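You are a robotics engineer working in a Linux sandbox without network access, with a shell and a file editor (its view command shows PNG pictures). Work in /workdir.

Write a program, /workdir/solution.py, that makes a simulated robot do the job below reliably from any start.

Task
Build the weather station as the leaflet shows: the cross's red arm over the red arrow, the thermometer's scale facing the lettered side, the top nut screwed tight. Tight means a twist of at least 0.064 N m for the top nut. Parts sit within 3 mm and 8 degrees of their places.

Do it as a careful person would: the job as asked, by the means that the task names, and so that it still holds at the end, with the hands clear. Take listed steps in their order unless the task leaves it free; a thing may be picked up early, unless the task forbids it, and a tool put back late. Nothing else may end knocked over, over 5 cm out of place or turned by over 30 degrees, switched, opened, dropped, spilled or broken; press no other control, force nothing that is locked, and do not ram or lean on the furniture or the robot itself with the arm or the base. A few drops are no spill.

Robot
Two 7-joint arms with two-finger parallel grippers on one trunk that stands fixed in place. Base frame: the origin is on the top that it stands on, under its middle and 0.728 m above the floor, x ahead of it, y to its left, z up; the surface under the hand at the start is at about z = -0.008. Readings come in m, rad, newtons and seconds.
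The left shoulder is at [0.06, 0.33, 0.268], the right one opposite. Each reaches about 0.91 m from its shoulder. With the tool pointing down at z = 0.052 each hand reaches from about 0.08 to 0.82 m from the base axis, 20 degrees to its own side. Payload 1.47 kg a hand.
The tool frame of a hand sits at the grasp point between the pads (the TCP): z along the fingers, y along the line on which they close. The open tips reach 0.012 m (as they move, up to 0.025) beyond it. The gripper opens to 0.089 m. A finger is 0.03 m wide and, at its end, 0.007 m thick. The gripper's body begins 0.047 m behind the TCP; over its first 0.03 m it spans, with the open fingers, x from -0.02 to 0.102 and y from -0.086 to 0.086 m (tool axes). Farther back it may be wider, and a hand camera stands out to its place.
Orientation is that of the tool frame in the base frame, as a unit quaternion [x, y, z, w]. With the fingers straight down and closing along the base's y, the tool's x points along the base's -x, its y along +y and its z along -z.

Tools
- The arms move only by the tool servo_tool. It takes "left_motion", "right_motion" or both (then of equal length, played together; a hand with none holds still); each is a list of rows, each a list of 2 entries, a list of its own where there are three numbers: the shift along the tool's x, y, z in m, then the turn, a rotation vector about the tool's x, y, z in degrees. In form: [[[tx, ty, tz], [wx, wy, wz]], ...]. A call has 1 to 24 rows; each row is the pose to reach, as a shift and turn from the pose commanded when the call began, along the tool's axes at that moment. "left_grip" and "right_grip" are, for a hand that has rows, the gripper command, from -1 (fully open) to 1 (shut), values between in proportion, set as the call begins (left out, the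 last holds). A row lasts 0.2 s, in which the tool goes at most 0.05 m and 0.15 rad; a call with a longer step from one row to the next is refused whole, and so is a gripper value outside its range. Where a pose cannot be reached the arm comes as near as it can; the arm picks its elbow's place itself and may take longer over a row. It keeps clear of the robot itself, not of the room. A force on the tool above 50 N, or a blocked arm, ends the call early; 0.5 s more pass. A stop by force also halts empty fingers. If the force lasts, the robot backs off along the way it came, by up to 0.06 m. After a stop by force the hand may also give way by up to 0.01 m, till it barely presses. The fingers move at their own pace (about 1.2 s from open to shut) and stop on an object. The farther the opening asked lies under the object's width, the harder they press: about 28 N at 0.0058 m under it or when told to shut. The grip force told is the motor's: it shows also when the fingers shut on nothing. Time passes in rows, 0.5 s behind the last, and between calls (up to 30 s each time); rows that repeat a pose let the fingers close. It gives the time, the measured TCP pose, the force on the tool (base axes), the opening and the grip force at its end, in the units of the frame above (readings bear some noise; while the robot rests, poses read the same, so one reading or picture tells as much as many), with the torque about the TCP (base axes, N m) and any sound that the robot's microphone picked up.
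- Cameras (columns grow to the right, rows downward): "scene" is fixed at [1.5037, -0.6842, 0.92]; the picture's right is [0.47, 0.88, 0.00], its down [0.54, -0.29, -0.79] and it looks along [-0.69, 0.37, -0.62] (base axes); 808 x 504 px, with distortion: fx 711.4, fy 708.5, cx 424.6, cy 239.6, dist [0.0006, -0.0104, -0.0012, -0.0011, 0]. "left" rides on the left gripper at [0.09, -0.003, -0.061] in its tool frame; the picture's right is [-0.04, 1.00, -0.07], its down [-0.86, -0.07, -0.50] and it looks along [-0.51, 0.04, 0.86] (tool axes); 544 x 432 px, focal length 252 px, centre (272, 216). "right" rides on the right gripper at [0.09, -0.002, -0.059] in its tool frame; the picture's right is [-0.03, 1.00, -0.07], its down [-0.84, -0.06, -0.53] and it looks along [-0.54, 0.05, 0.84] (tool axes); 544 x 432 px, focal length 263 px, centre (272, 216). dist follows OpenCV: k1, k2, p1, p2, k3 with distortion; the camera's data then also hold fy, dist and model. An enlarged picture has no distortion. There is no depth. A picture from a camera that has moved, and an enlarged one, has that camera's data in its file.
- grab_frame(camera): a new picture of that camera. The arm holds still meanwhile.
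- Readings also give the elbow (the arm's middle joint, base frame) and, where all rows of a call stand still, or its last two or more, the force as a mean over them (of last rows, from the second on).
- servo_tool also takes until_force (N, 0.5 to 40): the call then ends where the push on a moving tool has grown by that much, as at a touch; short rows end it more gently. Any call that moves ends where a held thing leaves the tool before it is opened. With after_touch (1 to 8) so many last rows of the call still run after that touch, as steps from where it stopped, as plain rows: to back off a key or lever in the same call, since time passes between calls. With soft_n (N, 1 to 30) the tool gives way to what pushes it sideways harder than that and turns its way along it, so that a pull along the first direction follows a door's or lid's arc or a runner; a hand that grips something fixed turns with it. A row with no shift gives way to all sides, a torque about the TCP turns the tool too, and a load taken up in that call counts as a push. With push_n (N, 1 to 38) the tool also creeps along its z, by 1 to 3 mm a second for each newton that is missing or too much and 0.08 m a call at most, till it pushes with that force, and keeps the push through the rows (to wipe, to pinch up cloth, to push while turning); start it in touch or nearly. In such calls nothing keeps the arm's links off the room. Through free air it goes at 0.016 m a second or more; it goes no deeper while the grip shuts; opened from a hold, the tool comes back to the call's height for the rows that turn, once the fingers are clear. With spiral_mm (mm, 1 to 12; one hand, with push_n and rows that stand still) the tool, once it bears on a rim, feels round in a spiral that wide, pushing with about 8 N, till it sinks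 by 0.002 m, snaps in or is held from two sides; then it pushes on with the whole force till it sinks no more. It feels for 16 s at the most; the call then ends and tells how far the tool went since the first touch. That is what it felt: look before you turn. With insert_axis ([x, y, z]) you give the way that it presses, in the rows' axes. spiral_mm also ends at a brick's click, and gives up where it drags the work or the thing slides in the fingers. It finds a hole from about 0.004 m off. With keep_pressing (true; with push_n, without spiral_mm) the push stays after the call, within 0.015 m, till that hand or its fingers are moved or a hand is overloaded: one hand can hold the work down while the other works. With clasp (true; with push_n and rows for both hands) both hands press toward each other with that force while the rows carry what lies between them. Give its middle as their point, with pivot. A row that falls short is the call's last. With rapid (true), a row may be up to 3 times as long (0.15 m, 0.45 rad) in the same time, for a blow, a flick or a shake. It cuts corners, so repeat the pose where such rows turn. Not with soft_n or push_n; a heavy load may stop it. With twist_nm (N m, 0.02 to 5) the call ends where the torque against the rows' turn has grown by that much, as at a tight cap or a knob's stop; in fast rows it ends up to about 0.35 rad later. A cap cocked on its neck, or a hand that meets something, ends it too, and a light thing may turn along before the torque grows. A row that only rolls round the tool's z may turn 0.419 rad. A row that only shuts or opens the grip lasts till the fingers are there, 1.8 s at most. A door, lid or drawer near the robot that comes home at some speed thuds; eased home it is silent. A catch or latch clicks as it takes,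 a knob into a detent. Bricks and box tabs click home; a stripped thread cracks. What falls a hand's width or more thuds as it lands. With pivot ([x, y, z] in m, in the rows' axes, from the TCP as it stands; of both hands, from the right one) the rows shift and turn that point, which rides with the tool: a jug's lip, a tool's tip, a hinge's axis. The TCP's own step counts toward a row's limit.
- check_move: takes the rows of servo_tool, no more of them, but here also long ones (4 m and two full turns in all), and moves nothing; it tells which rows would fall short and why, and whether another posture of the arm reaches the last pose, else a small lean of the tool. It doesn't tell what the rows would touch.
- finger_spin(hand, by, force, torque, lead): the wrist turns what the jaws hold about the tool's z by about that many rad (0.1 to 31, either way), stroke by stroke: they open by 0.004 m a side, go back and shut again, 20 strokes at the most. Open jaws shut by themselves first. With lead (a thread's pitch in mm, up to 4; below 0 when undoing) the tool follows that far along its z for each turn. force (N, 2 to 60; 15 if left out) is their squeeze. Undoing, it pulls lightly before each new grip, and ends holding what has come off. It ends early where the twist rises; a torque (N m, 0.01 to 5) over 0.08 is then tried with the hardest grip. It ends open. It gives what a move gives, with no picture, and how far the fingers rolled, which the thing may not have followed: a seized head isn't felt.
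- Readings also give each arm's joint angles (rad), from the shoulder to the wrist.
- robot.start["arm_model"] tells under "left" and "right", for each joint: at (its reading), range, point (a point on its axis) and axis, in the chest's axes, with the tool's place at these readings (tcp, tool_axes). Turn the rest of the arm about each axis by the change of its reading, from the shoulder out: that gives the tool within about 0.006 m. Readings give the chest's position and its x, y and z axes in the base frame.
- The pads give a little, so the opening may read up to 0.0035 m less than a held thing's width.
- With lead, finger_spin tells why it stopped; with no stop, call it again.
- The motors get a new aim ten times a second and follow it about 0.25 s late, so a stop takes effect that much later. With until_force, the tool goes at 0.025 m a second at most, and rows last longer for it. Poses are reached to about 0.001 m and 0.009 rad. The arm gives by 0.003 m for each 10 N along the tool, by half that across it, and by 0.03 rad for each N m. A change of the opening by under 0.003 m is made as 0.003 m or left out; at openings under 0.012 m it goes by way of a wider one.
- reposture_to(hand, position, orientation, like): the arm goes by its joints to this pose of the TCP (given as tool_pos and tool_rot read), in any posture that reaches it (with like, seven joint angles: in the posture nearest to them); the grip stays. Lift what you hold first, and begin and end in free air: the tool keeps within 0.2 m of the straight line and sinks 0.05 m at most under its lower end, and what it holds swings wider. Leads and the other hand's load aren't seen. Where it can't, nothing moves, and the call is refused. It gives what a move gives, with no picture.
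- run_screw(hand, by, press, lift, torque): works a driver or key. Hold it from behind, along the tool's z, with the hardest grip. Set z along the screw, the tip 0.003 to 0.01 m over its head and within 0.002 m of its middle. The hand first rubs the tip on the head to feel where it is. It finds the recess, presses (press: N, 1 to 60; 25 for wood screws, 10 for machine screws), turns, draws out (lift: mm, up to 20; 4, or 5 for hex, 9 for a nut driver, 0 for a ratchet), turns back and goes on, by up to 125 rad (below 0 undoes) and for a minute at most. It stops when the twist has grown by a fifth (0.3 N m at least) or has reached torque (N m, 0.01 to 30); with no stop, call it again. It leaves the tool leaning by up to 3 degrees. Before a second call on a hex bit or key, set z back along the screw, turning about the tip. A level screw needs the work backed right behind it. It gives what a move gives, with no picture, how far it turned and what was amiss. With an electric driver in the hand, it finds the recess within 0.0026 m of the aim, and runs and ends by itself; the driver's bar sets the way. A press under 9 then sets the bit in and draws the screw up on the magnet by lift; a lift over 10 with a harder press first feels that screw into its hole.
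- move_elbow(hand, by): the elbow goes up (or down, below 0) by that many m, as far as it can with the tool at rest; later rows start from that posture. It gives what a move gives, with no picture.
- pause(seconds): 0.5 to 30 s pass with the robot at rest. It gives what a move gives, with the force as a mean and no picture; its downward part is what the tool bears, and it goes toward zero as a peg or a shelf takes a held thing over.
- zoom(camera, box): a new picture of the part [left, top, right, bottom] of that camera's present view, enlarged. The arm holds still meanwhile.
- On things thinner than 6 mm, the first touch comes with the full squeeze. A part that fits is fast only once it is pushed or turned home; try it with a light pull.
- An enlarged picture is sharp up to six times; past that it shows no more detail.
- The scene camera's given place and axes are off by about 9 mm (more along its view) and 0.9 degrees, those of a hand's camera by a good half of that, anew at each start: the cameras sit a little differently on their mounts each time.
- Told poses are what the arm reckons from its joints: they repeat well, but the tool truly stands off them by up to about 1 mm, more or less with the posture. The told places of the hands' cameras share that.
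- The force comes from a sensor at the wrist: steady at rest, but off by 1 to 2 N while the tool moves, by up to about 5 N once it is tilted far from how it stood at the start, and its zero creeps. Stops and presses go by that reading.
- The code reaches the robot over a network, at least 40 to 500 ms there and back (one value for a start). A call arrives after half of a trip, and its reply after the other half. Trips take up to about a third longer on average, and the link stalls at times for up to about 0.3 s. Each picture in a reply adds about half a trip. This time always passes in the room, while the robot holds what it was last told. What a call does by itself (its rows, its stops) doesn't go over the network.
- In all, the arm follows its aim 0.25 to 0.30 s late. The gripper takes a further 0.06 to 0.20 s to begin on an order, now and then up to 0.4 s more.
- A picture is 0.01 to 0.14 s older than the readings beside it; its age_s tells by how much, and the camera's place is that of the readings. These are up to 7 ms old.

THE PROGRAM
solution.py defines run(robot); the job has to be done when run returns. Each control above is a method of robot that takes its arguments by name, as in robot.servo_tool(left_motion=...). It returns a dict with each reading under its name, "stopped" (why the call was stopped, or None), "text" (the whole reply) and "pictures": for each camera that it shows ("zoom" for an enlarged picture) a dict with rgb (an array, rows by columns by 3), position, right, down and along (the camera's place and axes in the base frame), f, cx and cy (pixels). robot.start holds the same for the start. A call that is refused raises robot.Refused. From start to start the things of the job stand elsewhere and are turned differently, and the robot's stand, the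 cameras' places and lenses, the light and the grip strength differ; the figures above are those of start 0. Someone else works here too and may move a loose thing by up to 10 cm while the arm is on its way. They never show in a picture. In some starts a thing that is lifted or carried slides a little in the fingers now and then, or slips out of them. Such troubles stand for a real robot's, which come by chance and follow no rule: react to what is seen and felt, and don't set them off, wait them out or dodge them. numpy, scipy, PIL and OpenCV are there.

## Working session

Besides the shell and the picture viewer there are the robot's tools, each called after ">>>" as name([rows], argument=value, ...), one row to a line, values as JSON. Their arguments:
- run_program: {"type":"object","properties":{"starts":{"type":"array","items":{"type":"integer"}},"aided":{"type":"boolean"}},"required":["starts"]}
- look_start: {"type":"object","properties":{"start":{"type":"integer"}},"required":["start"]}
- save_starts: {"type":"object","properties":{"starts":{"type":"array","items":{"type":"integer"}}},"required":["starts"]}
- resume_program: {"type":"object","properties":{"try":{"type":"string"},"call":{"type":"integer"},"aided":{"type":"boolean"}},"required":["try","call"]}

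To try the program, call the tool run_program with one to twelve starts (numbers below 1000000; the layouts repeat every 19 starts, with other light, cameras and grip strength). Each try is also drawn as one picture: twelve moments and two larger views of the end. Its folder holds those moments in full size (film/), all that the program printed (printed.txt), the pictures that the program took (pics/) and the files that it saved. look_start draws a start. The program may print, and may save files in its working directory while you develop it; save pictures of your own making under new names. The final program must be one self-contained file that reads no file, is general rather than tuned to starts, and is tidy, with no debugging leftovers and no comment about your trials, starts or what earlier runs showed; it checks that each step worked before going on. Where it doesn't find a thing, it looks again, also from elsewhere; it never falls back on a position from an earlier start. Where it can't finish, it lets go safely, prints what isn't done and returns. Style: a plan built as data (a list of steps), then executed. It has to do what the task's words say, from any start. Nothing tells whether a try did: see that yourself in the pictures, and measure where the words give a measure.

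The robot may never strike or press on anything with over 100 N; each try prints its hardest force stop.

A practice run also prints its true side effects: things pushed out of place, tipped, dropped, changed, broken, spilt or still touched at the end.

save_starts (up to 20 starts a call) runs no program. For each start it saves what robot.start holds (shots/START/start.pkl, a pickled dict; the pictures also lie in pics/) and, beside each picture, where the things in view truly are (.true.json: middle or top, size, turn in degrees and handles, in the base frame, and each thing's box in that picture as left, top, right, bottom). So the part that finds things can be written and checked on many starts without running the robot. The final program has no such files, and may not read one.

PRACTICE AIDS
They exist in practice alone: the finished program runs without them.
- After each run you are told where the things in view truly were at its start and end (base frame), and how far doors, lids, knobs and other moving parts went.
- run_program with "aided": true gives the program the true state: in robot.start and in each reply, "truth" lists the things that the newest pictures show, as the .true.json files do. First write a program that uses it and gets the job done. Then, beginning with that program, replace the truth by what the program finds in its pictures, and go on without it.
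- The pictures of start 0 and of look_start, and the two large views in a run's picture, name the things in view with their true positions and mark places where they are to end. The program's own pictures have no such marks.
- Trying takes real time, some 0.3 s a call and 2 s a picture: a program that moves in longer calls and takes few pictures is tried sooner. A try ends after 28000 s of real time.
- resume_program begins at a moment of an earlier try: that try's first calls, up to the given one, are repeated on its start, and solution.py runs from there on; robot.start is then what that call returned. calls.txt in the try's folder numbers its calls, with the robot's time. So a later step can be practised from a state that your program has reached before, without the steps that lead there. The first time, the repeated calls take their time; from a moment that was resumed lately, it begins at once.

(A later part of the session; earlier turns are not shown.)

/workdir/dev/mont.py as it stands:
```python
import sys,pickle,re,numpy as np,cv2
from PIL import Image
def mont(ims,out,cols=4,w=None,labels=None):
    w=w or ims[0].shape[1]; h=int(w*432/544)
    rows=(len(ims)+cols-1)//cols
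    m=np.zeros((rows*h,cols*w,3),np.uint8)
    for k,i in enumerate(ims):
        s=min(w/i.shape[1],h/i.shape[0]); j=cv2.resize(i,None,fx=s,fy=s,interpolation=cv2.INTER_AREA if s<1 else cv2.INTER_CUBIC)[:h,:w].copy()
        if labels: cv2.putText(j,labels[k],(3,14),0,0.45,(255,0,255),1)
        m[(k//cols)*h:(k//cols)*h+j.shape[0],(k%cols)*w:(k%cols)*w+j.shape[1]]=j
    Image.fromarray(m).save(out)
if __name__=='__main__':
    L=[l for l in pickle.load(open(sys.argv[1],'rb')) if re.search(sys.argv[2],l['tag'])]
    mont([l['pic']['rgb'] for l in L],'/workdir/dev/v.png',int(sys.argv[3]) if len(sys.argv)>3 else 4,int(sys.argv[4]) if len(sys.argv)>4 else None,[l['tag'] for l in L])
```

```bash
cd /workdir && cat src/60_site.py
```

```text
# ---------------------------------------------------------------------------
# The site: where things are believed to be, and where an arm has room among them.
# ---------------------------------------------------------------------------

BASE_HEIGHT, BOARD_HEIGHT = 28 * MM, 9 * MM
TRUNK = np.array([(0, 0, 0.02, 0.065), (-0.02, 0, 0.09, 0.07)] + [(-0.01, 0, z, 0.04) for z in np.arange(0.15, 0.9, 0.04)])
STANDOFF = 0.08
SEEN, SURE = 0.5, 0.72


@dataclass(eq=False)
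class Thing:
    name: str
    kind: Kind
    pose: np.ndarray = None
    poor_grasps: list = field(default_factory=list)

    @property
    def shape(self):
        return self.kind.shape

    @property
    def middle(self):
        return apply_one(self.pose, self.shape.middle)

    @property
    def corners(self):
        return apply(self.pose, self.shape.corners)


class Site:
    def __init__(self, arms):
        self.arms = arms
        self.things = {name: Thing(name, kind) for name, kind in {**FIXTURES, **PARTS}.items()}

    @property
    def base(self):
        return self.things["base"].pose

    def known(self, *but):
        return [thing for thing in self.things.values() if thing.pose is not None and thing not in but]

    def bodies(self, *but):
        return [(thing.shape, thing.pose) for thing in self.known(self.things["board"], *but)]

    def outside(self, shape, points):
        """How far points lie outside the footprint of the base or the board; below 0 inside."""
        local = apply(inv(self.base), np.reshape(points, (-1, 3))) - shape.middle
        return (abs(local) - np.ptp(shape.corners, axis=0) / 2)[:, :2].max(1).reshape(np.shape(points)[:-1])

    def ground(self, points, margin=0.0):
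        """The height of the base, the board or the table under each point."""
        return (origin(self.base)[2] - BASE_HEIGHT * (self.outside(BASE, points) > margin)
                - BOARD_HEIGHT * (self.outside(BOARD, points) > margin))

    def obstacles(self, arm, *but):
        clouds = [as_balls(apply(thing.pose, thing.shape.cloud), 0.012 * (thing.name == "leaflet"))
                  for thing in self.known(self.things["board"], *but)]
        return np.vstack([TRUNK, *clouds] + [other.at_rest for other in self.arms if other is not arm])

    def room(self, arm, tools, boxes, balls, least_ease=0):
        """For each tool pose: the arm's ease, the gap round the gripper and the gap round the links."""
        joints, ease = arm.postures(tools)
        hand_gap, link_gap = np.zeros((2, len(tools)))
        live = ease >= least_ease
        if live.any():
            corners = np.vstack([block(*box) * (1, side, 1) for box in boxes for side in (-1, 1)])
            corners = apply(tools[live], corners)
            hand_gap[live] = np.minimum(box_gaps(tools[live], boxes, np.vstack([balls, arm.column])),
                                        (corners[..., 2] - self.ground(corners, 2 * MM)).min(1))
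            links = arm.link_balls(joints[live])
            tall = balls[balls[:, 2] + balls[:, 3] > links[..., 2].min() - 0.11]
            tall = tall[np.unique(np.round(tall / 0.015), axis=0, return_index=True)[1]]
            gaps = cdist(links.reshape(-1, 4)[:, :3], tall[:, :3]) - tall[:, 3]
            link_gap[live] = (gaps.min(1).reshape(links.shape[:2]) - links[..., 3]).min(1)
        return ease, hand_gap, link_gap

    def effort(self, arm, stations, opening, balls):
        """What it costs to pass through the stations (stacks of tool poses); infinite where it is not safe."""
        cost = np.zeros(len(stations[0]))
        for tools in stations:
            live = np.isfinite(cost)
            if live.any():
                ease, hand_gap, link_gap = self.room(arm, tools[live], gripper_boxes(opening), balls, 1)
                strain = 2 * ramp(ease, 4, 1) ** 2 + 4 * ramp(hand_gap, 5 * MM, MM) + 4 * ramp(link_gap, 0.04, 0.005)
                safe = (ease >= 1) & (hand_gap > 1.5 * MM) & (link_gap > 0.005)
                cost[live] = np.where(safe, np.maximum(cost[live], strain), np.inf)
        return cost

    def pick_effort(self, arm, thing, grasps, opening):
        tools = thing.pose @ grasps
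        stations = [tools, tools @ shift(-STANDOFF * Z), tools @ shift(-0.025 * Z), shift(0.05 * Z) @ tools]
        cost = self.effort(arm, stations, opening, self.obstacles(arm))
        for poor in thing.poor_grasps:
            cost += 3 * (abs(tools[:, :3, 1] @ poor[:3, 1]) > 0.9)
        for i in np.flatnonzero(np.isfinite(cost)):
            cost[i] += 4 * self.hidden_share(thing, stations[1][i] @ arm.mount)
        return cost

    def put_effort(self, arm, thing, grasp, goals, rise):
        tools = goals @ grasp
        stations = [tools, shift(rise * Z) @ tools, shift(0.025 * Z) @ tools]
        return self.effort(arm, stations, (thing.kind.width + 12) * MM, self.obstacles(arm, thing))

    def hidden_share(self, thing, eye):
        points = apply(thing.pose, thing.shape.skin[::50])
        near = [other for other in self.known(thing, self.things["board"])
                if norm(other.middle - thing.middle) < other.shape.radius + 0.12]
        return np.mean(np.any([other.shape.hides(other.pose, origin(eye), points) for other in near], axis=0))

    def plan_transfer(self, thing, goals, goal_costs, rise, upright=False):
        """The cheapest (arm, grasp, opening) that takes the thing to one of the goals, or None."""
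        grasps, grasp_costs = thing.kind.grasps
        best, least = None, np.inf
        arms = sorted(self.arms, key=lambda arm: norm(arm.shoulder - thing.middle))
        for level in np.unique(grasp_costs[:1] if upright else grasp_costs):
            group = grasps[grasp_costs == level]
            for arm, (spare, narrow) in itertools.product(arms, ((18, 0), (10, 1))):
                if level + narrow >= least:
                    continue
                opening = (thing.kind.width + spare) * MM
                costs = level + narrow + self.pick_effort(arm, thing, group, opening)
                for i in np.argsort(costs)[:2 if len(goals) > 20 else 8]:
                    if costs[i] < least:
                        total = costs[i] + (goal_costs + self.put_effort(arm, thing, group[i], goals, rise)).min()
                        if total < least:
                            best, least = (arm, group[i], opening), total - 0.3
        return best

    def free_places(self, thing, near):
        """Upright poses on bare board from which an arm can go on to the base, and their costs."""
        grid = apply(self.base, block(np.arange(-0.36, 0.37, 0.02), np.arange(-0.15, 0.12, 0.02), [-BASE_HEIGHT]))
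        radius = norm(thing.shape.corners[:, :2], axis=1).max()
        taken = np.vstack([apply(other.pose, other.shape.cloud) for other in self.known(thing, self.things["board"])])
        space = np.minimum(cdist(grid[:, :2], taken[:, :2]).min(1) - radius, 0.02 - self.outside(BOARD, grid))
        reach = np.min([np.maximum(abs(norm((grid - arm.shoulder)[:, :2], axis=1) - 0.48),
                                   norm((origin(self.base) - arm.shoulder)[:2]) - 0.52) for arm in self.arms], axis=0)
        costs = 3 * ramp(space, 0.07, 0.02) + 3 * norm(grid - near, axis=1) + 100 * ((space < 0.02) | (reach > 0.17))
        chosen = []
        for i in np.argsort(costs):
            if costs[i] < 100 and len(chosen) < 5 and all(norm(grid[i] - grid[j]) > 0.08 for j in chosen):
                chosen.append(i)
        turns = turn(Z, np.arange(0, 360, 30))
        return (shift(grid[chosen])[:, None] @ turns).reshape(-1, 4, 4), np.repeat(costs[chosen], len(turns))

    def lookouts(self, arm, point, distance, gap=0.035):
        """Tool poses in free air from which the arm's camera looks at the point."""
        direction, pitch, bank = np.array(list(itertools.product(range(0, 360, 30), (0, -20, 20), (0, -15, 15)))).T
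        tools = (shift(point) @ turn(Z, direction) @ DOWNWARD @ turn(Y, pitch) @ turn(X, bank)
                 @ shift(-apply_one(arm.mount, distance * unit(np.array([0, -0.15, 1])))))
        ease, hand_gap, link_gap = self.room(arm, tools, gripper_boxes(FULL_OPENING), self.obstacles(arm), 2)
        return tools[(ease >= 2) & (hand_gap >= gap) & (link_gap >= gap)]

    def route(self, arm, goal):
        """The lowest way for the tool to the goal that keeps well clear of everything."""
        boxes = gripper_boxes(arm.opening)
        if arm.load:
            load = apply(arm.held, arm.load.shape.corners)
            load[:, 1] = abs(load[:, 1])
            boxes = np.vstack([boxes, [np.column_stack([load.min(0) * (1, 0, 1), load.max(0)])]])
        balls = self.obstacles(arm, arm.load)
        ends = np.array([arm.tool, goal])
        _, hand_ends, link_ends = self.room(arm, ends, boxes, balls, -1)
        farthest = arm.to_polar(ends)[:, 1].max()
        best, least = None, 0.012
        for height in np.arange(origin(ends)[:, 2].min(), 0.52, 0.035):
            for distance in [1] + [d for d in (0.58, 0.45) if d < farthest]:
                path = arm.swing(goal, height, distance)
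                if arm.postures(path)[1][len(path) // 8:].min() <= 0:
                    continue
                _, hand_gap, link_gap = self.room(arm, path, boxes, balls, -1)
                away = 0.15 * cdist(origin(path), origin(ends))
                lack = max((np.minimum((hand_ends + away).min(1) - 3 * MM, 0.025) - hand_gap).max(),
                           (np.minimum((link_ends + away).min(1) - 3 * MM, 0.03) - link_gap).max())
                if lack <= 0:
                    return path
                if lack < least and min(hand_gap.min(), link_gap.min()) > 0:
                    best, least = path, lack
        if best is None:
            raise Trouble(f"there is no clear way for the {arm.side} arm")
        return best

    def search(self, thing, view, centre, extent):
        """Looks through a view for the thing, within the extent of the centre. Gives (agreement, pose)."""
        kind = thing.kind
        shape = kind.shape if f"{thing.name} holder" in self.things else kind.packed
        colour, anchor, radius = kind.spot[0], np.array(kind.spot[1]) * MM, kind.spot[2] * MM
        bodies = self.bodies(thing)

        def ground(point):
            return 0.0 if self.base is None else self.ground(point)

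        def laid(attitude, point, pixel):
            """The thing on the ground in this attitude, with one of its points at the pixel."""
            above = apply_one(attitude, point)[2] - apply(attitude, shape.corners)[:, 2].min()
            level = centre[2]
            for _ in range(2):
                pose = shift(view.lands(pixel, level + above) - apply_one(attitude, point)) @ attitude
                level = ground(apply_one(pose, (0, 0, shape.middle[2])))
            return pose

        spots = blobs(view, colour, radius, centre[2] + anchor[2] - shape.corners[:, 2].min(), centre, extent)
        spots = spots[view.shows(spots, bodies)]
        if self.base is not None:
            spots = spots[self.outside(BOARD, spots) < 0.25]
        best = (0, None)
        for spot, rest in itertools.product(spots[:8], kind.rests):
            period = kind.period if rest % 180 == 0 else 360
            grain = max(shape.radius / 32 * (period > 0), 0.7 * MM)
            guesses = [laid(turn(Z, yaw) @ turn(X, rest), anchor, view.project(spot)) for yaw in range(0, period or 1, 6)]
            score, pose = lock_on(shape, guesses, view, bodies, 1.6 * radius, grain)[0]
            if score > 0.8 * best[0]:
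                pose = laid(pose, shape.middle, view.project(apply_one(pose, shape.middle)))
                pose = refine(shape, pose, [view], bodies, (0.01, 0.01, 0.0005, 1, 1, 5 * (period > 0)),
                              (3 * grain, 1.5 * grain, max(0.5 * grain, MM)))
                best = max(best, (agreement(shape, pose, view, bodies) - 0.03 * (rest != 0), pose), key=lambda b: b[0])
            if best[0] > SURE and rest == kind.rests[-1]:
                break
        return best
```

```bash
cd /workdir && cat dev/vt.py dev/t5.py && cat solution.py && cat dev/all.txt | head -60 && ls runs dev
```

```text
import sys,pickle,time; sys.path.insert(0,'/workdir'); sys.path.insert(0,'/workdir/dev')
from ws import *
from PIL import Image
from mont import mont
def pano(rec):
    cam=Camera('scene',rec['start']['pictures']['scene']); w=View.of(cam.picture,cam)
    out=replace(w,rgb=np.zeros((*w.size[::-1]*3,3),np.uint8),focal=w.focal*3,centre=(w.centre+.5)*3-.5)
    for b,p in rec['tiles']:
        t=View.of(p,cam); s=out.focal[0]/t.focal[0]; o=out.centre-s*t.centre
        cv2.warpAffine(t.rgb,np.array([[s,0,o[0]],[0,s,o[1]]]),tuple(out.size),out.rgb,cv2.INTER_LINEAR,cv2.BORDER_TRANSPARENT)
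    return out
def truth(rec,name):
    return [t for t in rec['start']['truth'] if name in t['name']]
def draw(shape,pose,view,bodies=(),size=300,border=.01):
    p=view.patch(apply(pose,shape.corners),border,1e-5); s=size/max(p.size)
    im=cv2.resize(p.rgb.astype(np.uint8),None,fx=s,fy=s,interpolation=cv2.INTER_CUBIC)
    for u in outline(shape,pose,p,bodies)[1]:
        u=(u+.5)*s-.5; cv2.circle(im,(int(u[0]*16),int(u[1]*16)),10,(255,0,255),-1,cv2.LINE_AA,4)
    return im
SH={'mast':MAST,'direction cross':CROSS,'spacer':SPACER,'wind vane':VANE,'wind cup rotor':ROTOR,'rain tube':TUBE,'rain funnel':FUNNEL,'thermometer':THERMOMETER,'top nut':NUT}
def tpose(t):
    c=np.array(t['centre']); R=turn(Z,t['yaw']); c[2]=t['foot_top_z'][0]
    if 'rotor' in t['name']: c-=.013*R[:3,0]
    return shift(c)@R
def grey_of(v,T):
    i,_=visible_skin(BOARD,T,v,[(BASE,T)]); i=i[BOARD.normal[i,2]>.9]
    u=np.round(v.project(apply(T,BOARD.skin[i]))).astype(int); return np.median(v.rgb[u[:,1],u[:,0]],0)
TN={'mast':'mast','cross':'direction cross','vane':'wind vane','rotor':'wind cup rotor','tube':'rain tube','funnel':'rain funnel','thermometer':'thermometer','nut':'top nut','lower spacer':'spacer','upper spacer':'spacer','leaflet':'leaflet','base':'weather station base'}
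from vt import *
C=pickle.load(open('/workdir/dev/scenecorr.pkl','rb'))
for s in range(10):
    rec=pickle.load(open(f'/workdir/runs/010_start{s}/survey.pkl','rb')); v=pano(rec); v.camera.correction=C[s]
    t=truth(rec,'base')[0]; T=shift(np.array(t['centre'])+[0,0,.014])@turn(Z,t['yaw'])
    site=Site([]); out=[]; t0=time.time()
    for name,th in list(site.things.items()):
        if name=='board': continue
        t1=time.time()
        sc,P=site.search(th,v,np.array([.45,0,0]) if name=='base' else origin(T)-[0,0,.028],.7 if name=='base' else .65)
        if P is None: out.append(name+' NONE'); continue
        th.pose=P
        e=min((norm((origin(P)-origin(tpose(t)))[:2]),wrap(heading(P[:3,0])-t['yaw'],th.kind.period or .01)) for t in truth(rec,TN[name]))
        out.append(f"{name[:3]} {sc:.2f}"+(f" E{e[0]*1e3:.0f}/{e[1]:.0f}" if e[0]>.005 or abs(e[1])>3 else ''))
        if name=='base': th.pose=site.things['board'].pose=T; v.camera.grey=grey_of(v,T)
        if th.kind.holder: site.things[name+' holder']=Thing(name+' holder',Kind(th.kind.holder),P)
    print(s,' | '.join(out),round(time.time()-t0,1))
import sys,io,contextlib; sys.path.insert(0,'/workdir/dev')
from xlib import *
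def run(robot):
  with open('out.txt','w') as f, contextlib.redirect_stdout(f):
    x=X(robot); rec={'start':robot.start,'tiles':[]}
    for h,s in(('left',1),('right',-1)):
        p,R=x.pose(h); x.go(h,[p[0],p[1],0.42]); x.go(h,[0.33,s*0.46,0.42])
    for c in('scene','left','right'):
        r=robot.grab_frame(camera=c); rec[c]=r
    H,W=rec['scene']['pictures']['scene']['rgb'].shape[:2]
    for i in range(3):
        for j in range(3):
            box=[max(0,j*W//3-6),max(0,i*H//3-4),min(W,(j+1)*W//3+6),min(H,(i+1)*H//3+4)]
            rec['tiles'].append((box,robot.zoom(camera='scene',box=box)['pictures']['zoom']))
    pickle.dump(rec,open('survey.pkl','wb'))
0 [0.3854, 0.0699, 0.2889] [0.0, 1.0, 0.0, 0.0] [0.3799, -0.264, 0.3422] [0.001, 1.0, 0.0, 0.0] [ 1.5037 -0.6842  0.92  ] 711.4 [0.06, 0.33, 0.0] [0.0, 0.0001, 0.2679]
    mast [0.3, -0.055, 0.08] [0.024, 0.024, 0.15] -178.0 0 
    direction cross [0.16, -0.079, 0.009] [0.122, 0.122, 0.016] -135.0 0 
    spacer [0.447, -0.205, 0.009] [0.018, 0.018, 0.016] 130.0 0 
    wind vane [0.27, -0.307, 0.014] [0.133, 0.024, 0.026] 173.0 0 
    spacer [0.697, -0.17, 0.009] [0.018, 0.018, 0.016] -159.0 0 
    wind cup rotor [0.897, -0.17, 0.015] [0.106, 0.118, 0.028] -44.0 0 
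    rain tube [0.599, 0.026, 0.038] [0.04, 0.04, 0.075] 50.0 0 
    rain funnel [0.769, -0.042, 0.016] [0.055, 0.052, 0.031] 95.0 0 
    thermometer [0.689, 0.009, 0.05] [0.03, 0.008, 0.09] -169.0 0 
    top nut [0.751, 0.063, 0.009] [0.026, 0.026, 0.016] -95.0 0 
    leaflet [0.48, 0.171, 0.125] [0.42, 0.193, 0.265] 9.0 0 
    weather station base [0.512, -0.111, 0.015] [0.28, 0.09, 0.028] 9.0 0 
    grey work board [0.515, -0.131, 0.006] [0.8, 0.32, 0.029] 9.0 0 
1 [0.4577, -0.0683, 0.2266] [0.001, 1.0, 0.0, 0.0] [0.3536, -0.5411, 0.3226] [0.0, 1.0, 0.0, 0.0] [ 0.9474 -0.8377  0.9843] 606.5 [0.06, 0.33, 0.0] [0.0, 0.0001, 0.268]
    mast [0.4, -0.563, 0.081] [0.024, 0.024, 0.15] -100.0 0 
    direction cross [0.376, -0.703, 0.01] [0.122, 0.122, 0.016] -112.0 0 
    spacer [0.501, -0.54, 0.01] [0.018, 0.018, 0.016] 14.0 0 
    wind vane [0.63, -0.64, 0.015] [0.133, 0.024, 0.026] 67.0 0 
    spacer [0.648, -0.301, 0.01] [0.018, 0.018, 0.016] 79.0 0 
    wind cup rotor [0.674, 0.008, 0.016] [0.106, 0.118, 0.028] -10.0 0 
    rain tube [0.452, 0.084, 0.031] [0.04, 0.04, 0.075] -63.0 0 
    rain funnel [0.438, -0.022, 0.018] [0.055, 0.052, 0.031] 75.0 0 
    thermometer [0.418, -0.169, 0.051] [0.03, 0.008, 0.09] -93.0 0 
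    top nut [0.654, -0.118, 0.01] [0.026, 0.026, 0.016] -143.0 0 
    leaflet [0.229, -0.285, 0.126] [0.42, 0.193, 0.265] 85.0 0 
    weather station base [0.499, -0.368, 0.016] [0.28, 0.09, 0.028] 87.0 0 
    grey work board [0.519, -0.369, 0.008] [0.8, 0.32, 0.029] 87.0 0 
    orange t-shirt [0.314, 0.233, 0.004] None None None {'name': 'orange t-shirt', 'centre': [0.314, 0.233, 0.004], 'corners': [[0.417, 0.331, -0.005], [0.226, 0.337, 0.012], [0.222, 0.142, 0.011], [0.399, 0.131, -0.001]], 'top_z': 0.026, 'own_corners': [[0.292, 0.344, 0.007], [0.367, 0.339, 0.001], [0.382, 0.26, 0.002], [0.253, 0.265, 0.004]], 'lies_open': 0.28, 'neck': [0.315, 0.344, 0.002], 'box': [448, 67, 556, 132]}
2 [0.4276, 0.1763, 0.2816] [0.001, 1.0, 0.0, 0.0] [0.3289, -0.2131, 0.3551] [0.0, 1.0, 0.0, 0.0] [ 0.646  -0.8372  0.8465] 609.2 [0.06, 0.33, 0.0] [-0.0, 0.0001, 0.2681]
    mast [0.358, -0.297, 0.083] [0.024, 0.024, 0.15] 160.0 0 
    direction cross [0.289, -0.435, 0.011] [0.122, 0.122, 0.016] 100.0 0 
    spacer [0.531, -0.262, 0.011] [0.018, 0.018, 0.016] -31.0 0 
    wind vane [0.488, -0.44, 0.016] [0.133, 0.024, 0.026] 58.0 0 
    spacer [0.543, 0.25, 0.011] [0.018, 0.018, 0.016] 99.0 0 
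    wind cup rotor [0.721, 0.235, 0.017] [0.106, 0.118, 0.028] 117.0 0 
    rain tube [0.535, 0.056, 0.041] [0.04, 0.04, 0.075] 53.0 0 
    rain funnel [0.591, 0.316, 0.01] [0.055, 0.052, 0.031] 123.0 0 
    thermometer [0.449, 0.087, 0.052] [0.03, 0.008, 0.09] -103.0 0 
    top nut [0.475, 0.256, 0.011] [0.026, 0.026, 0.016] -8.0 0 
    leaflet [0.207, -0.025, 0.127] [0.42, 0.193, 0.265] 68.0 0 
    weather station base [0.492, -0.124, 0.017] [0.28, 0.09, 0.028] 77.0 0 
    grey work board [0.511, -0.128, 0.009] [0.8, 0.32, 0.029] 77.0 0 
    orange t-shirt [0.421, 0.501, 0.005] None None None {'name': 'orange t-shirt', 'centre': [0.421, 0.501, 0.005], 'corners': [[0.539, 0.579, -0.004], [0.353, 0.62, 0.013], [0.314, 0.428, 0.013], [0.486, 0.385, 0.0]], 'top_z': 0.027, 'own_corners': [[0.419, 0.614, 0.008], [0.492, 0.596, 0.002], [0.492, 0.515, 0.004], [0.366, 0.544, 0.005]], 'lies_open': 0.28, 'neck': [0.442, 0.61, 0.004], 'box': [407, 73, 508, 136]}
3 [0.3489, 0.1787, 0.3445] [-0.002, 1.0, 0.001, 0.0] [0.367, -0.1365, 0.3383] [0.001, 1.0, 0.001, 0.001] [1.017  0.624  0.7131] 520.7 [0.06, 0.33, 0.0] [-0.0001, -0.0001, 0.2682]
    mast [0.371, -0.204, 0.086] [0.024, 0.024, 0.15] 178.0 0 
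    direction cross [0.312, -0.372, 0.015] [0.122, 0.122, 0.016] -133.0 0 
    spacer [0.402, -0.161, 0.015] [0.018, 0.018, 0.016] 122.0 0 
    wind vane [0.549, -0.426, 0.02] [0.133, 0.024, 0.026] -34.0 0 
    spacer [0.338, 0.25, 0.006] [0.018, 0.018, 0.016] 129.0 0 
    wind cup rotor [0.685, 0.348, 0.02] [0.106, 0.118, 0.028] -18.0 0 
    rain tube [0.438, 0.121, 0.044] [0.04, 0.04, 0.075] -79.0 0 
    rain funnel [0.618, 0.182, 0.022] [0.055, 0.052, 0.031] -42.0 0 
    thermometer [0.438, 0.185, 0.056] [0.03, 0.008, 0.09] -100.0 0 
    top nut [0.571, 0.414, 0.006] [0.026, 0.026, 0.016] -115.0 0 
    leaflet [0.197, -0.021, 0.13] [0.42, 0.193, 0.265] 88.0 0 
    weather station base [0.494, -0.022, 0.021] [0.28, 0.09, 0.028] 80.0 0 
    grey work board [0.513, -0.025, 0.012] [0.8, 0.32, 0.029] 80.0 0 
4 [0.428, 0.1741, 0.2982] [0.001, 1.0, 0.0, -0.001] [0.4279, -0.176, 0.2765] [0.0, 1.0, 0.0, 0.0] [ 1.192  -0.2583  0.7874] 520.7 [0.06, 0.33, 0.0] [0.0001, 0.0001, 0.2679]
    mast [0.536, -0.214, 0.082] [0.024, 0.024, 0.15] -38.0 0 
dev:
__pycache__
all.txt
build.sh
cal.py
cal1.py
cal16l.npy
cal16r.npy
cal16s.npy
exp3.py
exp4.py
exp5.py
leaf.png
m0.png
m12.png
m18.png
m6.png
meas.py
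mont.py
parts.png
scenecorr.pkl
t1.py
t2.py
t3.py
t4.py
t5.py
v.png
v2.png
vt.py
xlib.py

runs:
002_start15
003_start15
005_start16
006_start16
007_start16
008_start16
009_start16
010_start0
010_start1
010_start2
010_start3
010_start4
010_start5
010_start6
010_start7
010_start8
010_start9
```

View /workdir/start0/pics/000_scene.png

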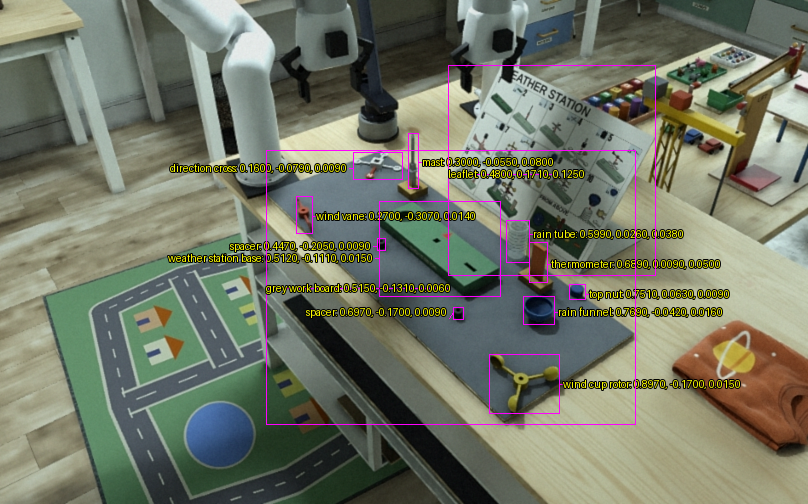

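```bash
cd /workdir && cat dev/xlib.py dev/exp4.py && cat dev/t3.py dev/t4.py
```

```text
import numpy as np, pickle
from scipy.spatial.transform import Rotation as Rot
R0=np.diag([-1.,1,-1])
def ori(yaw,tilt=0):
    return Rot.from_euler('z',yaw,degrees=True).as_matrix()@Rot.from_euler('y',-tilt,degrees=True).as_matrix()@R0
class X:
    def __init__(s,robot):
        s.r=robot; s.last=robot.start; s.log=[]; s.n=0
    def pose(s,h):
        return np.array(s.last[h+'_tool_pos']),Rot.from_quat(s.last[h+'_tool_rot']).as_matrix()
    def q(s,h): return np.array(s.last[h+'_joint angles'])
    def call(s,name,**kw):
        r=getattr(s.r,name)(**kw)
        if 'left_tool_pos' in r or 'right_tool_pos' in r: s.last={**s.last,**r}
        s.res=r
        return r
    def go(s,h,p,R=None,grip=None,turn=None,step=0.045,**kw):
        p0,Ra=s.pose(h); p=np.array(p,float)
        if R is None: R=Ra
        w=Rot.from_matrix(Ra.T@R).as_rotvec()
        n=int(max(1,np.ceil(np.linalg.norm(p-p0)/step),np.ceil(np.linalg.norm(w)/0.14)))
        d=Ra.T@(p-p0)
        rows=[[list(map(float,d*(i+1)/n)),list(map(float,np.degrees(w)*(i+1)/n))] for i in range(n)]
        a={h+'_motion':rows}
        if grip is not None: a[h+'_grip']=grip
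        r=s.call('servo_tool',**a,**kw)
        p1,R1=s.pose(h)
        print('go',h,np.round(p,4),'err mm',np.round((p1-p)*1e3,1),'deg',np.round(np.degrees(Rot.from_matrix(R1@R.T).as_rotvec()),2),'q',s.q(h),r['stopped'],'t',r.get('time'),'F',r.get(h+'_ft_force'),list(r['pictures']))
        return r
    def grip(s,h,g):
        r=s.call('servo_tool',**{h+'_motion':[[[0,0,0],[0,0,0]]],h+'_grip':g})
        print('grip',g,r[h+'_grip_width'],r[h+'_gripper_force'])
    def snap(s,cam,tag,at=None,size=None):
        if at is None:
            r=s.call('grab_frame',camera=cam); pic=r['pictures'][cam]
        else:
            c=s.cam(cam); v=np.array(at)-c['position']; z=v@c['along']
            u,w=c['cx']+c['f']*(v@c['right'])/z,c['cy']+c['f']*(v@c['down'])/z
            H,W=c['rgb'].shape[:2]
            hw=min(max(size*c['f']/z/2,W/12),W/2); hh=hw*H/W
            u=np.clip(u,hw,W-hw); w=np.clip(w,hh,H-hh)
            r=s.call('zoom',camera=cam,box=[int(u-hw),int(w-hh),int(u+hw),int(w+hh)]); pic=r['pictures']['zoom']
        s.log.append(dict(tag=tag,cam=cam,pic=pic,state={k:v for k,v in s.last.items() if k not in('pictures','text')}))
        return pic
    def cam(s,cam):
        c=dict(s.r.start['pictures'][cam])
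        if cam=='scene': return c
        p0=np.array(s.r.start[cam+'_tool_pos']);Ra=Rot.from_quat(s.r.start[cam+'_tool_rot']).as_matrix()
        p,R=s.pose(cam); M=R@Ra.T
        c['position']=p+M@(c['position']-p0)
        for k in('right','down','along'): c[k]=M@c[k]
        return c
    def save(s,name='log.pkl'): pickle.dump(s.log,open(name,'wb'))
    def look(s,h,target,yaw,tilt,dist):
        "pose that puts target on the optical axis"
        R=ori(yaw,tilt)
        return np.array(target)-R@(np.array([0.09,0,-0.06])+dist*np.array([-0.53,0.04,0.85])),R
import sys,io,contextlib; sys.path.insert(0,'/workdir/dev')
from exp3 import *
def tr(x,*names):
    x.snap('scene','s')
    print('TRUTH',[(t['name'][-6:],t['centre'],t.get('yaw'),t.get('tilt')) for t in x.res['truth'] if any(n in t['name'] for n in names)])
def push(x,h,n):
    p=x.pose(h)[0]
    r=x.call('servo_tool',**{h+'_motion':[[[0,0,0],[0,0,0]]]*8},push_n=n)
    print('PUSH',n,np.round((x.pose(h)[0]-p)*1e3,2),r['stopped'],r[h+'_ft_force'],extra(r))
def run(robot):
  with open('out.txt','w') as f, contextlib.redirect_stdout(f):
    x=X(robot)
    st=pickle.load(open('/workdir/shots/16/start.pkl','rb'))
    class Rb: start=st
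    x.cam=lambda c,x0=x: X.cam(type('o',(),dict(r=Rb,pose=staticmethod(x0.pose)))(),c)
    try:
        x.call('pause',seconds=.5)
        x.go('right',[0.45,-0.42,0.33]); x.go('left',[0.5,0.25,0.25],ori(180))
        H=np.array([.5086,-.0065]);z0=.070
        pick(x,'left','spacer2',[.46,.221,.007+.025],ori(180),.018)
        put(x,'left','spacer2',[*H,z0+.048+.007+.025],ori(180),0.044,.018)
        e=np.array([np.cos(np.radians(109)),np.sin(np.radians(109))]); hub=np.array([.609,.334])-.013*e
        e2=np.array([np.cos(np.radians(229)),np.sin(np.radians(229))])
        pick(x,'left','rotor',[*(hub+.011*e2),.006+.025],ori(229),.024)
        put(x,'left','rotor',[*(H+[-.011,0]),z0+.064+.006+.025],ori(180),0.028,.024)
        pick(x,'left','nut',[.601,.137,.005+.025],ori(180),.026)
        x.go('left',[*H,.25],ori(180)); fine(x,'left',np.array([*H,.21]),ori(180)); x.snap('left','nut_hover',tool_pt(x,'left',[0,0,.035]),0.08)
        down(x,'left',0.025,until_force=3); print('z',x.pose('left')[0]); tr(x,'nut','rotor')
        for k in range(3):
            r=x.call('finger_spin',hand='left',by=25,torque=0.1,lead=1.25)
            print(r['text']); tr(x,'nut','rotor','cross','mast','vane')
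            if r['stopped']: break
        up(x,'left',.21);x.snap('left','nut_done',[*H,.15],.1)
        pick(x,'left','tube',[.365,.353,.075-.025+.024],ori(180),.040)
        T=H+.105*np.array([-np.cos(np.radians(91)),-np.sin(np.radians(91))])
        put(x,'left','tube',[*T,.010+.075-.025+.024],ori(180),0.022,.040)
        pick(x,'left','funnel',[.289,.248,-.009+.019+.022],ori(180),.055)
        put(x,'left','funnel',[*T,.077+.019+.022],ori(180),0.012,.055)
        pick(x,'left','thermometer',[.415,.187,.094-.022+.025],ori(271),.008)
        T=H+.105*np.array([np.cos(np.radians(91)),np.sin(np.radians(91))])
        put(x,'left','thermometer',[*T,.100-.022+.025],ori(91),0.022,.008)
        tr(x,'')
    finally:
        x.save()
from vt import *
C=pickle.load(open('/workdir/dev/scenecorr.pkl','rb')); ims=[]; S={}
for s in range(10):
    rec=pickle.load(open(f'/workdir/runs/010_start{s}/survey.pkl','rb')); v=pano(rec); v.camera.correction=C[s]
    t=truth(rec,'base')[0]; T=shift(np.array(t['centre'])+[0,0,.014])@turn(Z,t['yaw'])
    v.camera.grey=grey_of(v,T); ag=[]
    for t in rec['start']['truth']:
        if t['name'] not in SH: continue
        sh=SH[t['name']]; P=tpose(t)
        if sh is MAST: sh=MAST+MAST_HOLDER
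        if sh is THERMOMETER: sh=THERMOMETER+THERMOMETER_HOLDER
        Q=refine(sh,P,[v],[(BASE,T)],[.003,.003,.0003,.1,.1,3],[.004,.002,.001])
        ag.append(f"{t['name'][-5:]} {agreement(sh,Q,v,[(BASE,T)]):.2f} {norm(origin(Q)-origin(P))*1e3:.1f}")
        p=v.patch(apply(Q,sh.corners),.01,1e-4); i,_=visible_skin(sh,Q,p,[]); u=np.round(p.project(apply(Q,sh.skin[i]))).astype(int)
        for c in set(sh.colour[i]):
            h=p.hsv[u[:,1],u[:,0]][sh.colour[i]==c]; h[:,0]=wrap(h[:,0]-120)+120
            S.setdefault((t['name'][-6:],c),[]).append(np.percentile(h,[25,50,75],axis=0))
        if s in(0,4): ims.append(draw(sh,Q,v))
    print(s,v.camera.grey,' | '.join(ag))
for k,a in S.items():
    a=np.array(a); print(k,'H',a[:,0,0].min().round(),a[:,2,0].max().round(),'S',a[:,0,1].min().round(2),np.median(a[:,1,1]).round(2),a[:,2,1].max().round(2),'V',a[:,0,2].min().round(2),np.median(a[:,1,2]).round(2),a[:,2,2].max().round(2))
mont(ims,'/workdir/dev/v.png',5,310)
from vt import *
C=pickle.load(open('/workdir/dev/scenecorr.pkl','rb')); ims=[]
class R: pass
for s in (4,2,0,5):
    rec=pickle.load(open(f'/workdir/runs/010_start{s}/survey.pkl','rb')); v=pano(rec); v.camera.correction=C[s]
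    r=R(); r.start=rec['start']; link=Link(r); arms=[Arm(link,h) for h in('left','right')]
    link.readings.update(rec['scene']); im=v.rgb.copy()
    link.readings.update({k:x for k,x in rec['start'].items() if k!='pictures'})
    cam=v.camera; p=cam.picture; im=cv2.resize(p['rgb'],None,fx=3,fy=3,interpolation=cv2.INTER_CUBIC)
    for a in arms:
        T,_,_=a.chain(a.joints[None]); q,e=a.postures(a.tool[None]); print(np.round((origin(T[0])-origin(a.tool))*1e3,1),a.joints,q.round(2),e,a.to_polar(a.tool).round(2),abs(a.from_polar(a.to_polar(a.tool))-a.tool).max().round(6))
        B=np.vstack([a.link_balls(a.joints[None])[0],[[*a.shoulder[:2],z,.055] for z in(0,.1,.2,.268)],[[0,0,z,.03] for z in(0,.1,.2,.3,.4)]])
        for b in B: cv2.circle(im,tuple(v.project(b[:3]).astype(int)),int(b[3]/v.grain(b[:3])),(255,0,255),2)
        g=gripper_shape(a.opening)
        for u in outline(g,a.tool,v,[])[1]: cv2.circle(im,tuple(u.astype(int)),2,(0,255,0),-1)
    ims.append(cv2.resize(im[:1100,:1800] if s!=0 else im[:1100,300:2100],None,fx=.45,fy=.45,interpolation=cv2.INTER_AREA))
Image.fromarray(np.vstack([np.hstack(ims[:2]),np.hstack(ims[2:])])).save('/workdir/dev/v.png')
a=arms[0]
for z in(.03,.15,.3,.42):
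  for t in(0,-20,-35,20):
    r=np.arange(.1,.95,.005); P=np.zeros((len(r),6)); P[:,1]=r;P[:,2]=z;P[:,5]=t; t0=time.time(); q,e=a.postures(a.from_polar(P)); print((z,t),r[e].min().round(3),r[e].max().round(3),e.sum()==np.ptp(np.flatnonzero(e))+1,end='; ')
  print(time.time()-t0)
```

```bash
cd /workdir && cat dev/t1.py dev/t2.py dev/mont.py; ls runs/008_start16 runs/008_start16/film; tail -40 runs/008_start16/printed.txt | cut -c1-260
```

```text
from vt import *
ims=[];out={}
for s in range(10):
    rec=pickle.load(open(f'/workdir/runs/010_start{s}/survey.pkl','rb')); v=pano(rec); t0=time.time()
    B=blobs(v,'green',.05,.028,np.array([.45,0]),.7)
    res=[]
    for b in B[:6]:
        res.append(lock_on(BASE,[shift(b)@turn(Z,a) for a in range(0,360,6)],v,[],.09,.004)[0])
    res.sort(key=lambda r:-r[0])
    P=refine(BASE,res[0][1],[v],[],[.02,.02,.02,1,1,5],[.012,.006,.003,.002])
    t=truth(rec,'base')[0]; T=shift(np.array(t['centre'])+[0,0,.014])@turn(Z,t['yaw'])
    print(s,len(B),[round(r[0],2) for r in res],np.round((origin(P)-origin(T))*1e3,1),round(heading(P[:3,0])-t['yaw'],1),round(agreement(BASE,P,v,[]),2),round(time.time()-t0,1))
    P=refine(BASE+BOARD,P,[v],[],[.01,.01,.01,1,1,1],[.008,.004,.002,.002])
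    v.camera.correction=inv(v.told)@T@inv(P)@v.eye
    print('   ',np.round(origin(v.camera.correction)*1e3,1),np.round(np.degrees(rotvec_of(v.camera.correction)),2))
    out[s]=v.camera.correction
    l=truth(rec,'leaflet')[0]; L=shift([*l['centre'][:2],origin(T)[2]-.037])@turn(Z,l['yaw'])
    if s<4: ims+=[draw(BASE+BOARD,T,v,size=700),draw(LEAFLET,L,v,size=700,border=.03)]
pickle.dump(out,open('/workdir/dev/scenecorr.pkl','wb'))
mont(ims[:6],'/workdir/dev/v.png',2,800)
from vt import *
C=pickle.load(open('/workdir/dev/scenecorr.pkl','rb')); ims=[]; D=[]
for s in range(10):
    rec=pickle.load(open(f'/workdir/runs/010_start{s}/survey.pkl','rb')); v=pano(rec); v.camera.correction=C[s]
    t=truth(rec,'base')[0]; T=shift(np.array(t['centre'])+[0,0,.014])@turn(Z,t['yaw'])
    l=truth(rec,'leaflet')[0]; L=shift([*l['centre'][:2],origin(T)[2]-.037])@turn(Z,l['yaw']); D.append((v,L))
best=[]
for a in (56,58,60,62,64):
  for y in(-96.5,-92):
    H=262/np.sin(np.radians(a)); face=shift((0,y,3))@turn(X,a)
    sh=Shape([("",apply(face,block((-210,210),(0,H),(-3,0))))])
    best.append((round(np.mean([agreement(sh,L,v,[]) for v,L in D]),3),a,y,H))
best.sort(reverse=True); print(best[:5]); _,a,y,H=best[0]
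for s in(0,3):
        v,L=D[s]; F=L@shift([0,y/1e3,.003])@turn(X,a)
        a_,b_=np.meshgrid(np.arange(-.23,.23,.0008),np.arange(.32,-.02,-.0008)); g=np.dstack([a_,b_,0*a_])
        im=cv2.remap(v.rgb,v.project(apply(F,g)).astype(np.float32),None,cv2.INTER_LINEAR)
        for k in range(-200,201,50): cv2.line(im,(int((k+230)/.8),0),(int((k+230)/.8),549),(255,0,255),1)
        for k in range(0,301,50): cv2.line(im,(0,int((320-k)/.8)),(766,int((320-k)/.8)),(255,0,255),1)
        ims.append(im)
Image.fromarray(np.hstack(ims)).save('/workdir/dev/v.png')
import sys,pickle,re,numpy as np,cv2
from PIL import Image
def mont(ims,out,cols=4,w=None,labels=None):
    w=w or ims[0].shape[1]; h=int(w*432/544)
    rows=(len(ims)+cols-1)//cols
    m=np.zeros((rows*h,cols*w,3),np.uint8)
    for k,i in enumerate(ims):
        s=min(w/i.shape[1],h/i.shape[0]); j=cv2.resize(i,None,fx=s,fy=s,interpolation=cv2.INTER_AREA if s<1 else cv2.INTER_CUBIC)[:h,:w].copy()
        if labels: cv2.putText(j,labels[k],(3,14),0,0.45,(255,0,255),1)
        m[(k//cols)*h:(k//cols)*h+j.shape[0],(k%cols)*w:(k%cols)*w+j.shape[1]]=j
    Image.fromarray(m).save(out)
if __name__=='__main__':
    L=[l for l in pickle.load(open(sys.argv[1],'rb')) if re.search(sys.argv[2],l['tag'])]
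    mont([l['pic']['rgb'] for l in L],'/workdir/dev/v.png',int(sys.argv[3]) if len(sys.argv)>3 else 4,int(sys.argv[4]) if len(sys.argv)>4 else None,[l['tag'] for l in L])
runs/008_start16:
calls.txt
film.png
log.pkl
out.txt
printed.txt
solution.pyls: cannot access 'runs/008_start16/film': No such file or directory
```

```bash
cd /workdir && cat dev/exp3.py | head -70; grep -v '^go ' runs/008_start16/out.txt | cut -c1-330 | head -70
```

```text
import sys,io,contextlib; sys.path.insert(0,'/workdir/dev')
from xlib import *
def G(w): return float(np.clip(1-w/0.0444,-1,1))
def tip(w): return 0.012+np.sqrt(.055**2-(w/2-.009)**2)-.042
def fine(x,h,p,R):
    x.go(h,p,R); x.call('pause',seconds=1.0)
    x.go(h,p,R); x.call('pause',seconds=0.7)
    p1,R1=x.pose(h); print('  fine err',np.round((p1-p)*1e3,2),np.round(np.degrees(Rot.from_matrix(R1@R.T).as_rotvec()),2))
def down(x,h,dz,**kw):
    p,R=x.pose(h); n=max(1,int(np.ceil(dz/0.005))); d=R.T@np.array([0,0,-dz])
    r=x.call('servo_tool',**{h+'_motion':[[list(map(float,d*(i+1)/n)),[0,0,0]] for i in range(n)]},**kw)
    print('DOWN',dz,kw,np.round((x.pose(h)[0]-p)*1e3,2),r['stopped'],r[h+'_ft_force'],r[h+'_ft_torque'],r['time'],extra(r))
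    return r
def extra(r): return [l for l in r['text'].split('\n') if not l.startswith(('left_','right_','chest','time','left j','right j'))]
def up(x,h,z):
    p,R=x.pose(h); x.go(h,[p[0],p[1],z])
def tool_pt(x,h,v):
    p,R=x.pose(h); return p+R@np.array(v)
def pick(x,h,name,p,R,w):
    up(x,h,0.24); x.go(h,[p[0],p[1],0.24],R,grip=G(w+0.018))
    x.go(h,np.array(p)+[0,0,0.05],R); x.snap(h,name+'_pre',tool_pt(x,h,[0,0,.06]),0.12)
    fine(x,h,np.array(p),R); x.snap(h,name+'_at',tool_pt(x,h,[0,0,.02]),0.08)
    x.grip(h,G(w-0.006)); x.call('pause',seconds=.5); print(x.last[h+'_ft_force'],x.last[h+'_ft_torque'])
    up(x,h,p[2]+0.03);x.call('pause',seconds=.7);print('weight',x.last[h+'_ft_force']);x.snap(h,name+'_held',tool_pt(x,h,[0,0,.02]),0.08)
    up(x,h,0.25)
def put(x,h,name,p,R,dz,w,zup=0.25):
    x.go(h,[p[0],p[1],0.25],R); fine(x,h,np.array(p)+[0,0,dz+0.015],R)
    x.snap(h,name+'_hover',tool_pt(x,h,[0,0,.035]),0.08);x.snap(h,name+'_hoverfull')
    r=down(x,h,dz+0.015+0.002,until_force=4)
    if x.pose(h)[0][2]>p[2]+0.004:
        r=x.call('servo_tool',**{h+'_motion':[[[0,0,0],[0,0,0]]]*3},push_n=8,spiral_mm=4)
        print('SPIRAL',np.round((x.pose(h)[0]-p)*1e3,2),r['stopped'],r['time'],extra(r))
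    x.snap(h,name+'_in')
    if name=='nut':
        r=x.call('finger_spin',hand=h,by=25,torque=0.1,lead=1.25)
        print('SPIN',np.round((x.pose(h)[0]-p)*1e3,2),r['stopped'],r['time'],extra(r))
    else: x.grip(h,G(w+0.012))
    print(extra(x.res));up(x,h,x.pose(h)[0][2]+0.02); x.snap(h,name+'_done');up(x,h,zup)
    print([(t['name'],t['centre'],t.get('yaw'),t.get('tilt')) for t in x.res['truth'] if name in t['name'] or 'base' in t['name']])
def run(robot):
  with open('out.txt','w') as f, contextlib.redirect_stdout(f):
    x=X(robot)
    try:
        x.go('left',[0.45,0.42,0.33],ori(90))
        x.go('right',[0.48,-0.15,0.30],ori(-90))
        H=np.array([.5086,-.0063])
        pick(x,'right','mast',[.422,-.208,.134],ori(-180),.008)
        put(x,'right','mast',[*H,.134+.002],ori(-180.3),0.022,.008)
        pick(x,'right','cross',[.449,-.351,.009+.025],ori(-223),.026)
        z0=0.004+0.058
        put(x,'right','cross',[*H,z0+.009+.025+.012],ori(-179.3),0.08,.026)
        pick(x,'right','spacer',[.507,-.192,.007+.025],ori(-180),.018)
        put(x,'right','spacer',[*H,z0+.016+.007+.025],ori(-180),0.076,.018)
        pick(x,'right','vane',[.662,-.316,.006+.025],ori(-109),.024)
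        put(x,'right','vane',[*H,z0+.032+.006+.025],ori(-180),0.06,.024)
        x.go('right',[0.45,-0.42,0.33]); x.go('left',[0.5,0.25,0.25],ori(180))
        pick(x,'left','spacer2',[.46,.221,.007+.025],ori(90),.018)
        put(x,'left','spacer2',[*H,z0+.048+.007+.025],ori(180),0.044,.018)
        e=np.array([np.cos(np.radians(109)),np.sin(np.radians(109))]); hub=np.array([.609,.334])-.013*e
        e2=np.array([np.cos(np.radians(229)),np.sin(np.radians(229))])
        pick(x,'left','rotor',[*(hub+.011*e2),.006+.025],ori(229),.024)
        put(x,'left','rotor',[*(H+[-.011,0]),z0+.064+.006+.025],ori(180),0.028,.024)
        pick(x,'left','nut',[.601,.137,.005+.025],ori(180),.026)
        put(x,'left','nut',[*H,.154+.005+.025-.001],ori(180),0.002,.026)
    finally:
        x.save()
  fine err [ 0.2 -0.1 -0.3] [ 0.23 -0.23 -0.23]
grip 0.7297297297297298 0.0163 16.8
[0.2, 0.2, 0.1] [-0.04, 0.02, 0.0]
weight [0.1, 0.2, -0.1]
  fine err [0.7 0.2 0.6] [-0.11 -0.23  0.11]
DOWN 0.061 {'until_force': 4} [ -0.1  -0.2 -25.8] stopped in row 7 (left hand): the force on the tool changed by as much as was asked; the commanded pose now lies on the row's line, as far along as the tool got [0.1, 0.1, 0.5] [-0.02, 0.02, 0.01] 251.1 ["stopped in row 7 (left hand): the force on the tool changed by as much as w
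SPIRAL [ 0.1 -0.9  0.5] stopped in row 3 (left hand): it sank and bears again, or is held from two sides; the commanded pose is now the measured one 256.8 ['the left tool went since the first touch: [-0.0017, -0.0002, -0.0333]', 'stopped in row 3 (left hand): it sank and bears again, or is held from two sides; the commanded pose
grip 0.32432432432432434 0.0299 0.0
[]
[('weather station base', [0.508, -0.007, 0.014], 91.0, 0)]
  fine err [-0.12  0.29 -0.1 ] [-0.41  0.07  0.44]
grip 0.5945945945945945 0.0231 15.8
[0.1, 0.2, 0.2] [-0.04, 0.01, 0.0]
weight [0.2, 0.1, -0.3]
  fine err [-0.3  0.1 -0. ] [-0.   -0.11 -0.11]
DOWN 0.045 {'until_force': 4} [  0.7  -0.5 -26.1] stopped in row 8 (left hand): the force on the tool changed by as much as was asked; the commanded pose now lies on the row's line, as far along as the tool got [0.1, 0.3, 0.9] [-0.05, 0.01, 0.0] 291.3 ["stopped in row 8 (left hand): the force on the tool changed by as much as wa
SPIRAL [ 3.   0.1 -0.8] stopped in row 3 (left hand): it sank and bears again, or is held from two sides; the commanded pose is now the measured one 295.6 ['the left tool went since the first touch: [0.0015, 0.0003, -0.0176]', 'stopped in row 3 (left hand): it sank and bears again, or is held from two sides; the commanded pose i
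grip 0.18918918918918914 0.0364 0.0
[]
[('wind cup rotor', [0.516, 0.006, 0.147], 61.0, 0), ('weather station base', [0.508, -0.007, 0.014], 91.0, 0)]
  fine err [-0.2 -0.1 -0.3] [ 0.11 -0.34 -0.11]
grip 0.5495495495495497 0.0258 16.3
[0.1, 0.2, 0.1] [-0.04, 0.02, 0.01]
weight [0.0, 0.3, -0.1]
  fine err [-0.1 -0.2 -0.1] [ 0.34 -0.11  0.11]
DOWN 0.025 {'until_force': 3} [  0.6  -0.6 -21.3] stopped in row 5 (left hand): the force on the tool changed by as much as was asked; the commanded pose now lies on the row's line, as far along as the tool got [0.1, 0.1, 0.7] [-0.04, -0.06, 0.01] 327.9 ["stopped in row 5 (left hand): the force on the tool changed by as much as 
z [ 0.5091 -0.0073  0.1886]
TRUTH [(' rotor', [0.516, 0.005, 0.147], 61.0, 0), ('op nut', [0.509, -0.007, 0.166], -31.0, 0)]
time: 393.9
left_tool_pos: [0.5079, -0.0077, 0.1855]
left_tool_rot: [0.178, 0.984, -0.002, 0.003]
left_ft_force: [0.2, 0.2, 0.0]
left_mean force: [0.19, 0.14, 0.02]
left_ft_torque: [-0.02, 0.03, 0.0]
left_grip_width: 0.0384
left_gripper_force: 0.0
left_joint angles: [0.145, 0.387, 0.581, 1.735, -0.236, 1.082, -2.697]
left_elbow: [0.2049, 0.2798, 0.523]
right_tool_pos: [0.4506, -0.419, 0.3302]
right_tool_rot: [1.0, 0.003, 0.002, -0.005]
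right_ft_force: [-0.1, 0.1, -0.2]
right_mean force: [-0.14, 0.18, -0.21]
right_ft_torque: [-0.02, -0.01, -0.01]
right_grip_width: 0.036
right_gripper_force: 0.2
right_joint angles: [0.021, -0.274, -0.216, 2.025, -0.049, 1.384, -0.185]
right_elbow: [0.0301, -0.3421, 0.564]
chest position: [-0.0001, -0.0002, 0.2681]
chest axes: [[1.0, 0.0, 0.0], [0.0, 1.0, 0.0], [0.0, 0.0, 1.0]]
fingers rolled: 19.199
strokes: 7
TRUTH [('mast', [0.508, -0.007, 0.085], -93.0, 0), (' cross', [0.509, -0.007, 0.078], 87.0, 0), ('d vane', [0.509, -0.007, 0.114], -3.0, 0), (' rotor', [0.517, 0.005, 0.147], 57.0, 0), ('op nut', [0.508, -0.007, 0.162], -49.0, 0)]
time: 457.6
left_tool_pos: [0.5082, -0.0065, 0.1823]
left_tool_rot: [0.349, 0.937, 0.003, 0.003]
left_ft_force: [0.2, 0.3, 0.0]
left_mean force: [0.28, 0.37, -0.04]
left_ft_torque: [-0.04, 0.03, -0.01]
left_grip_width: 0.0384
left_gripper_force: 0.0
left_joint angles: [0.035, 0.426, 0.721, 1.731, -0.319, 1.098, -2.997]
left_elbow: [0.2161, 0.2899, 0.5179]
right_tool_pos: [0.4506, -0.419, 0.3302]
right_tool_rot: [1.0, 0.003, 0.002, -0.005]
right_ft_force: [-0.2, 0.3, -0.3]
right_mean force: [-0.2, 0.31, -0.27]
right_ft_torque: [-0.05, -0.04, -0.01]
right_grip_width: 0.036
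right_gripper_force: 0.0
right_joint angles: [0.021, -0.274, -0.216, 2.025, -0.049, 1.384, -0.185]
```

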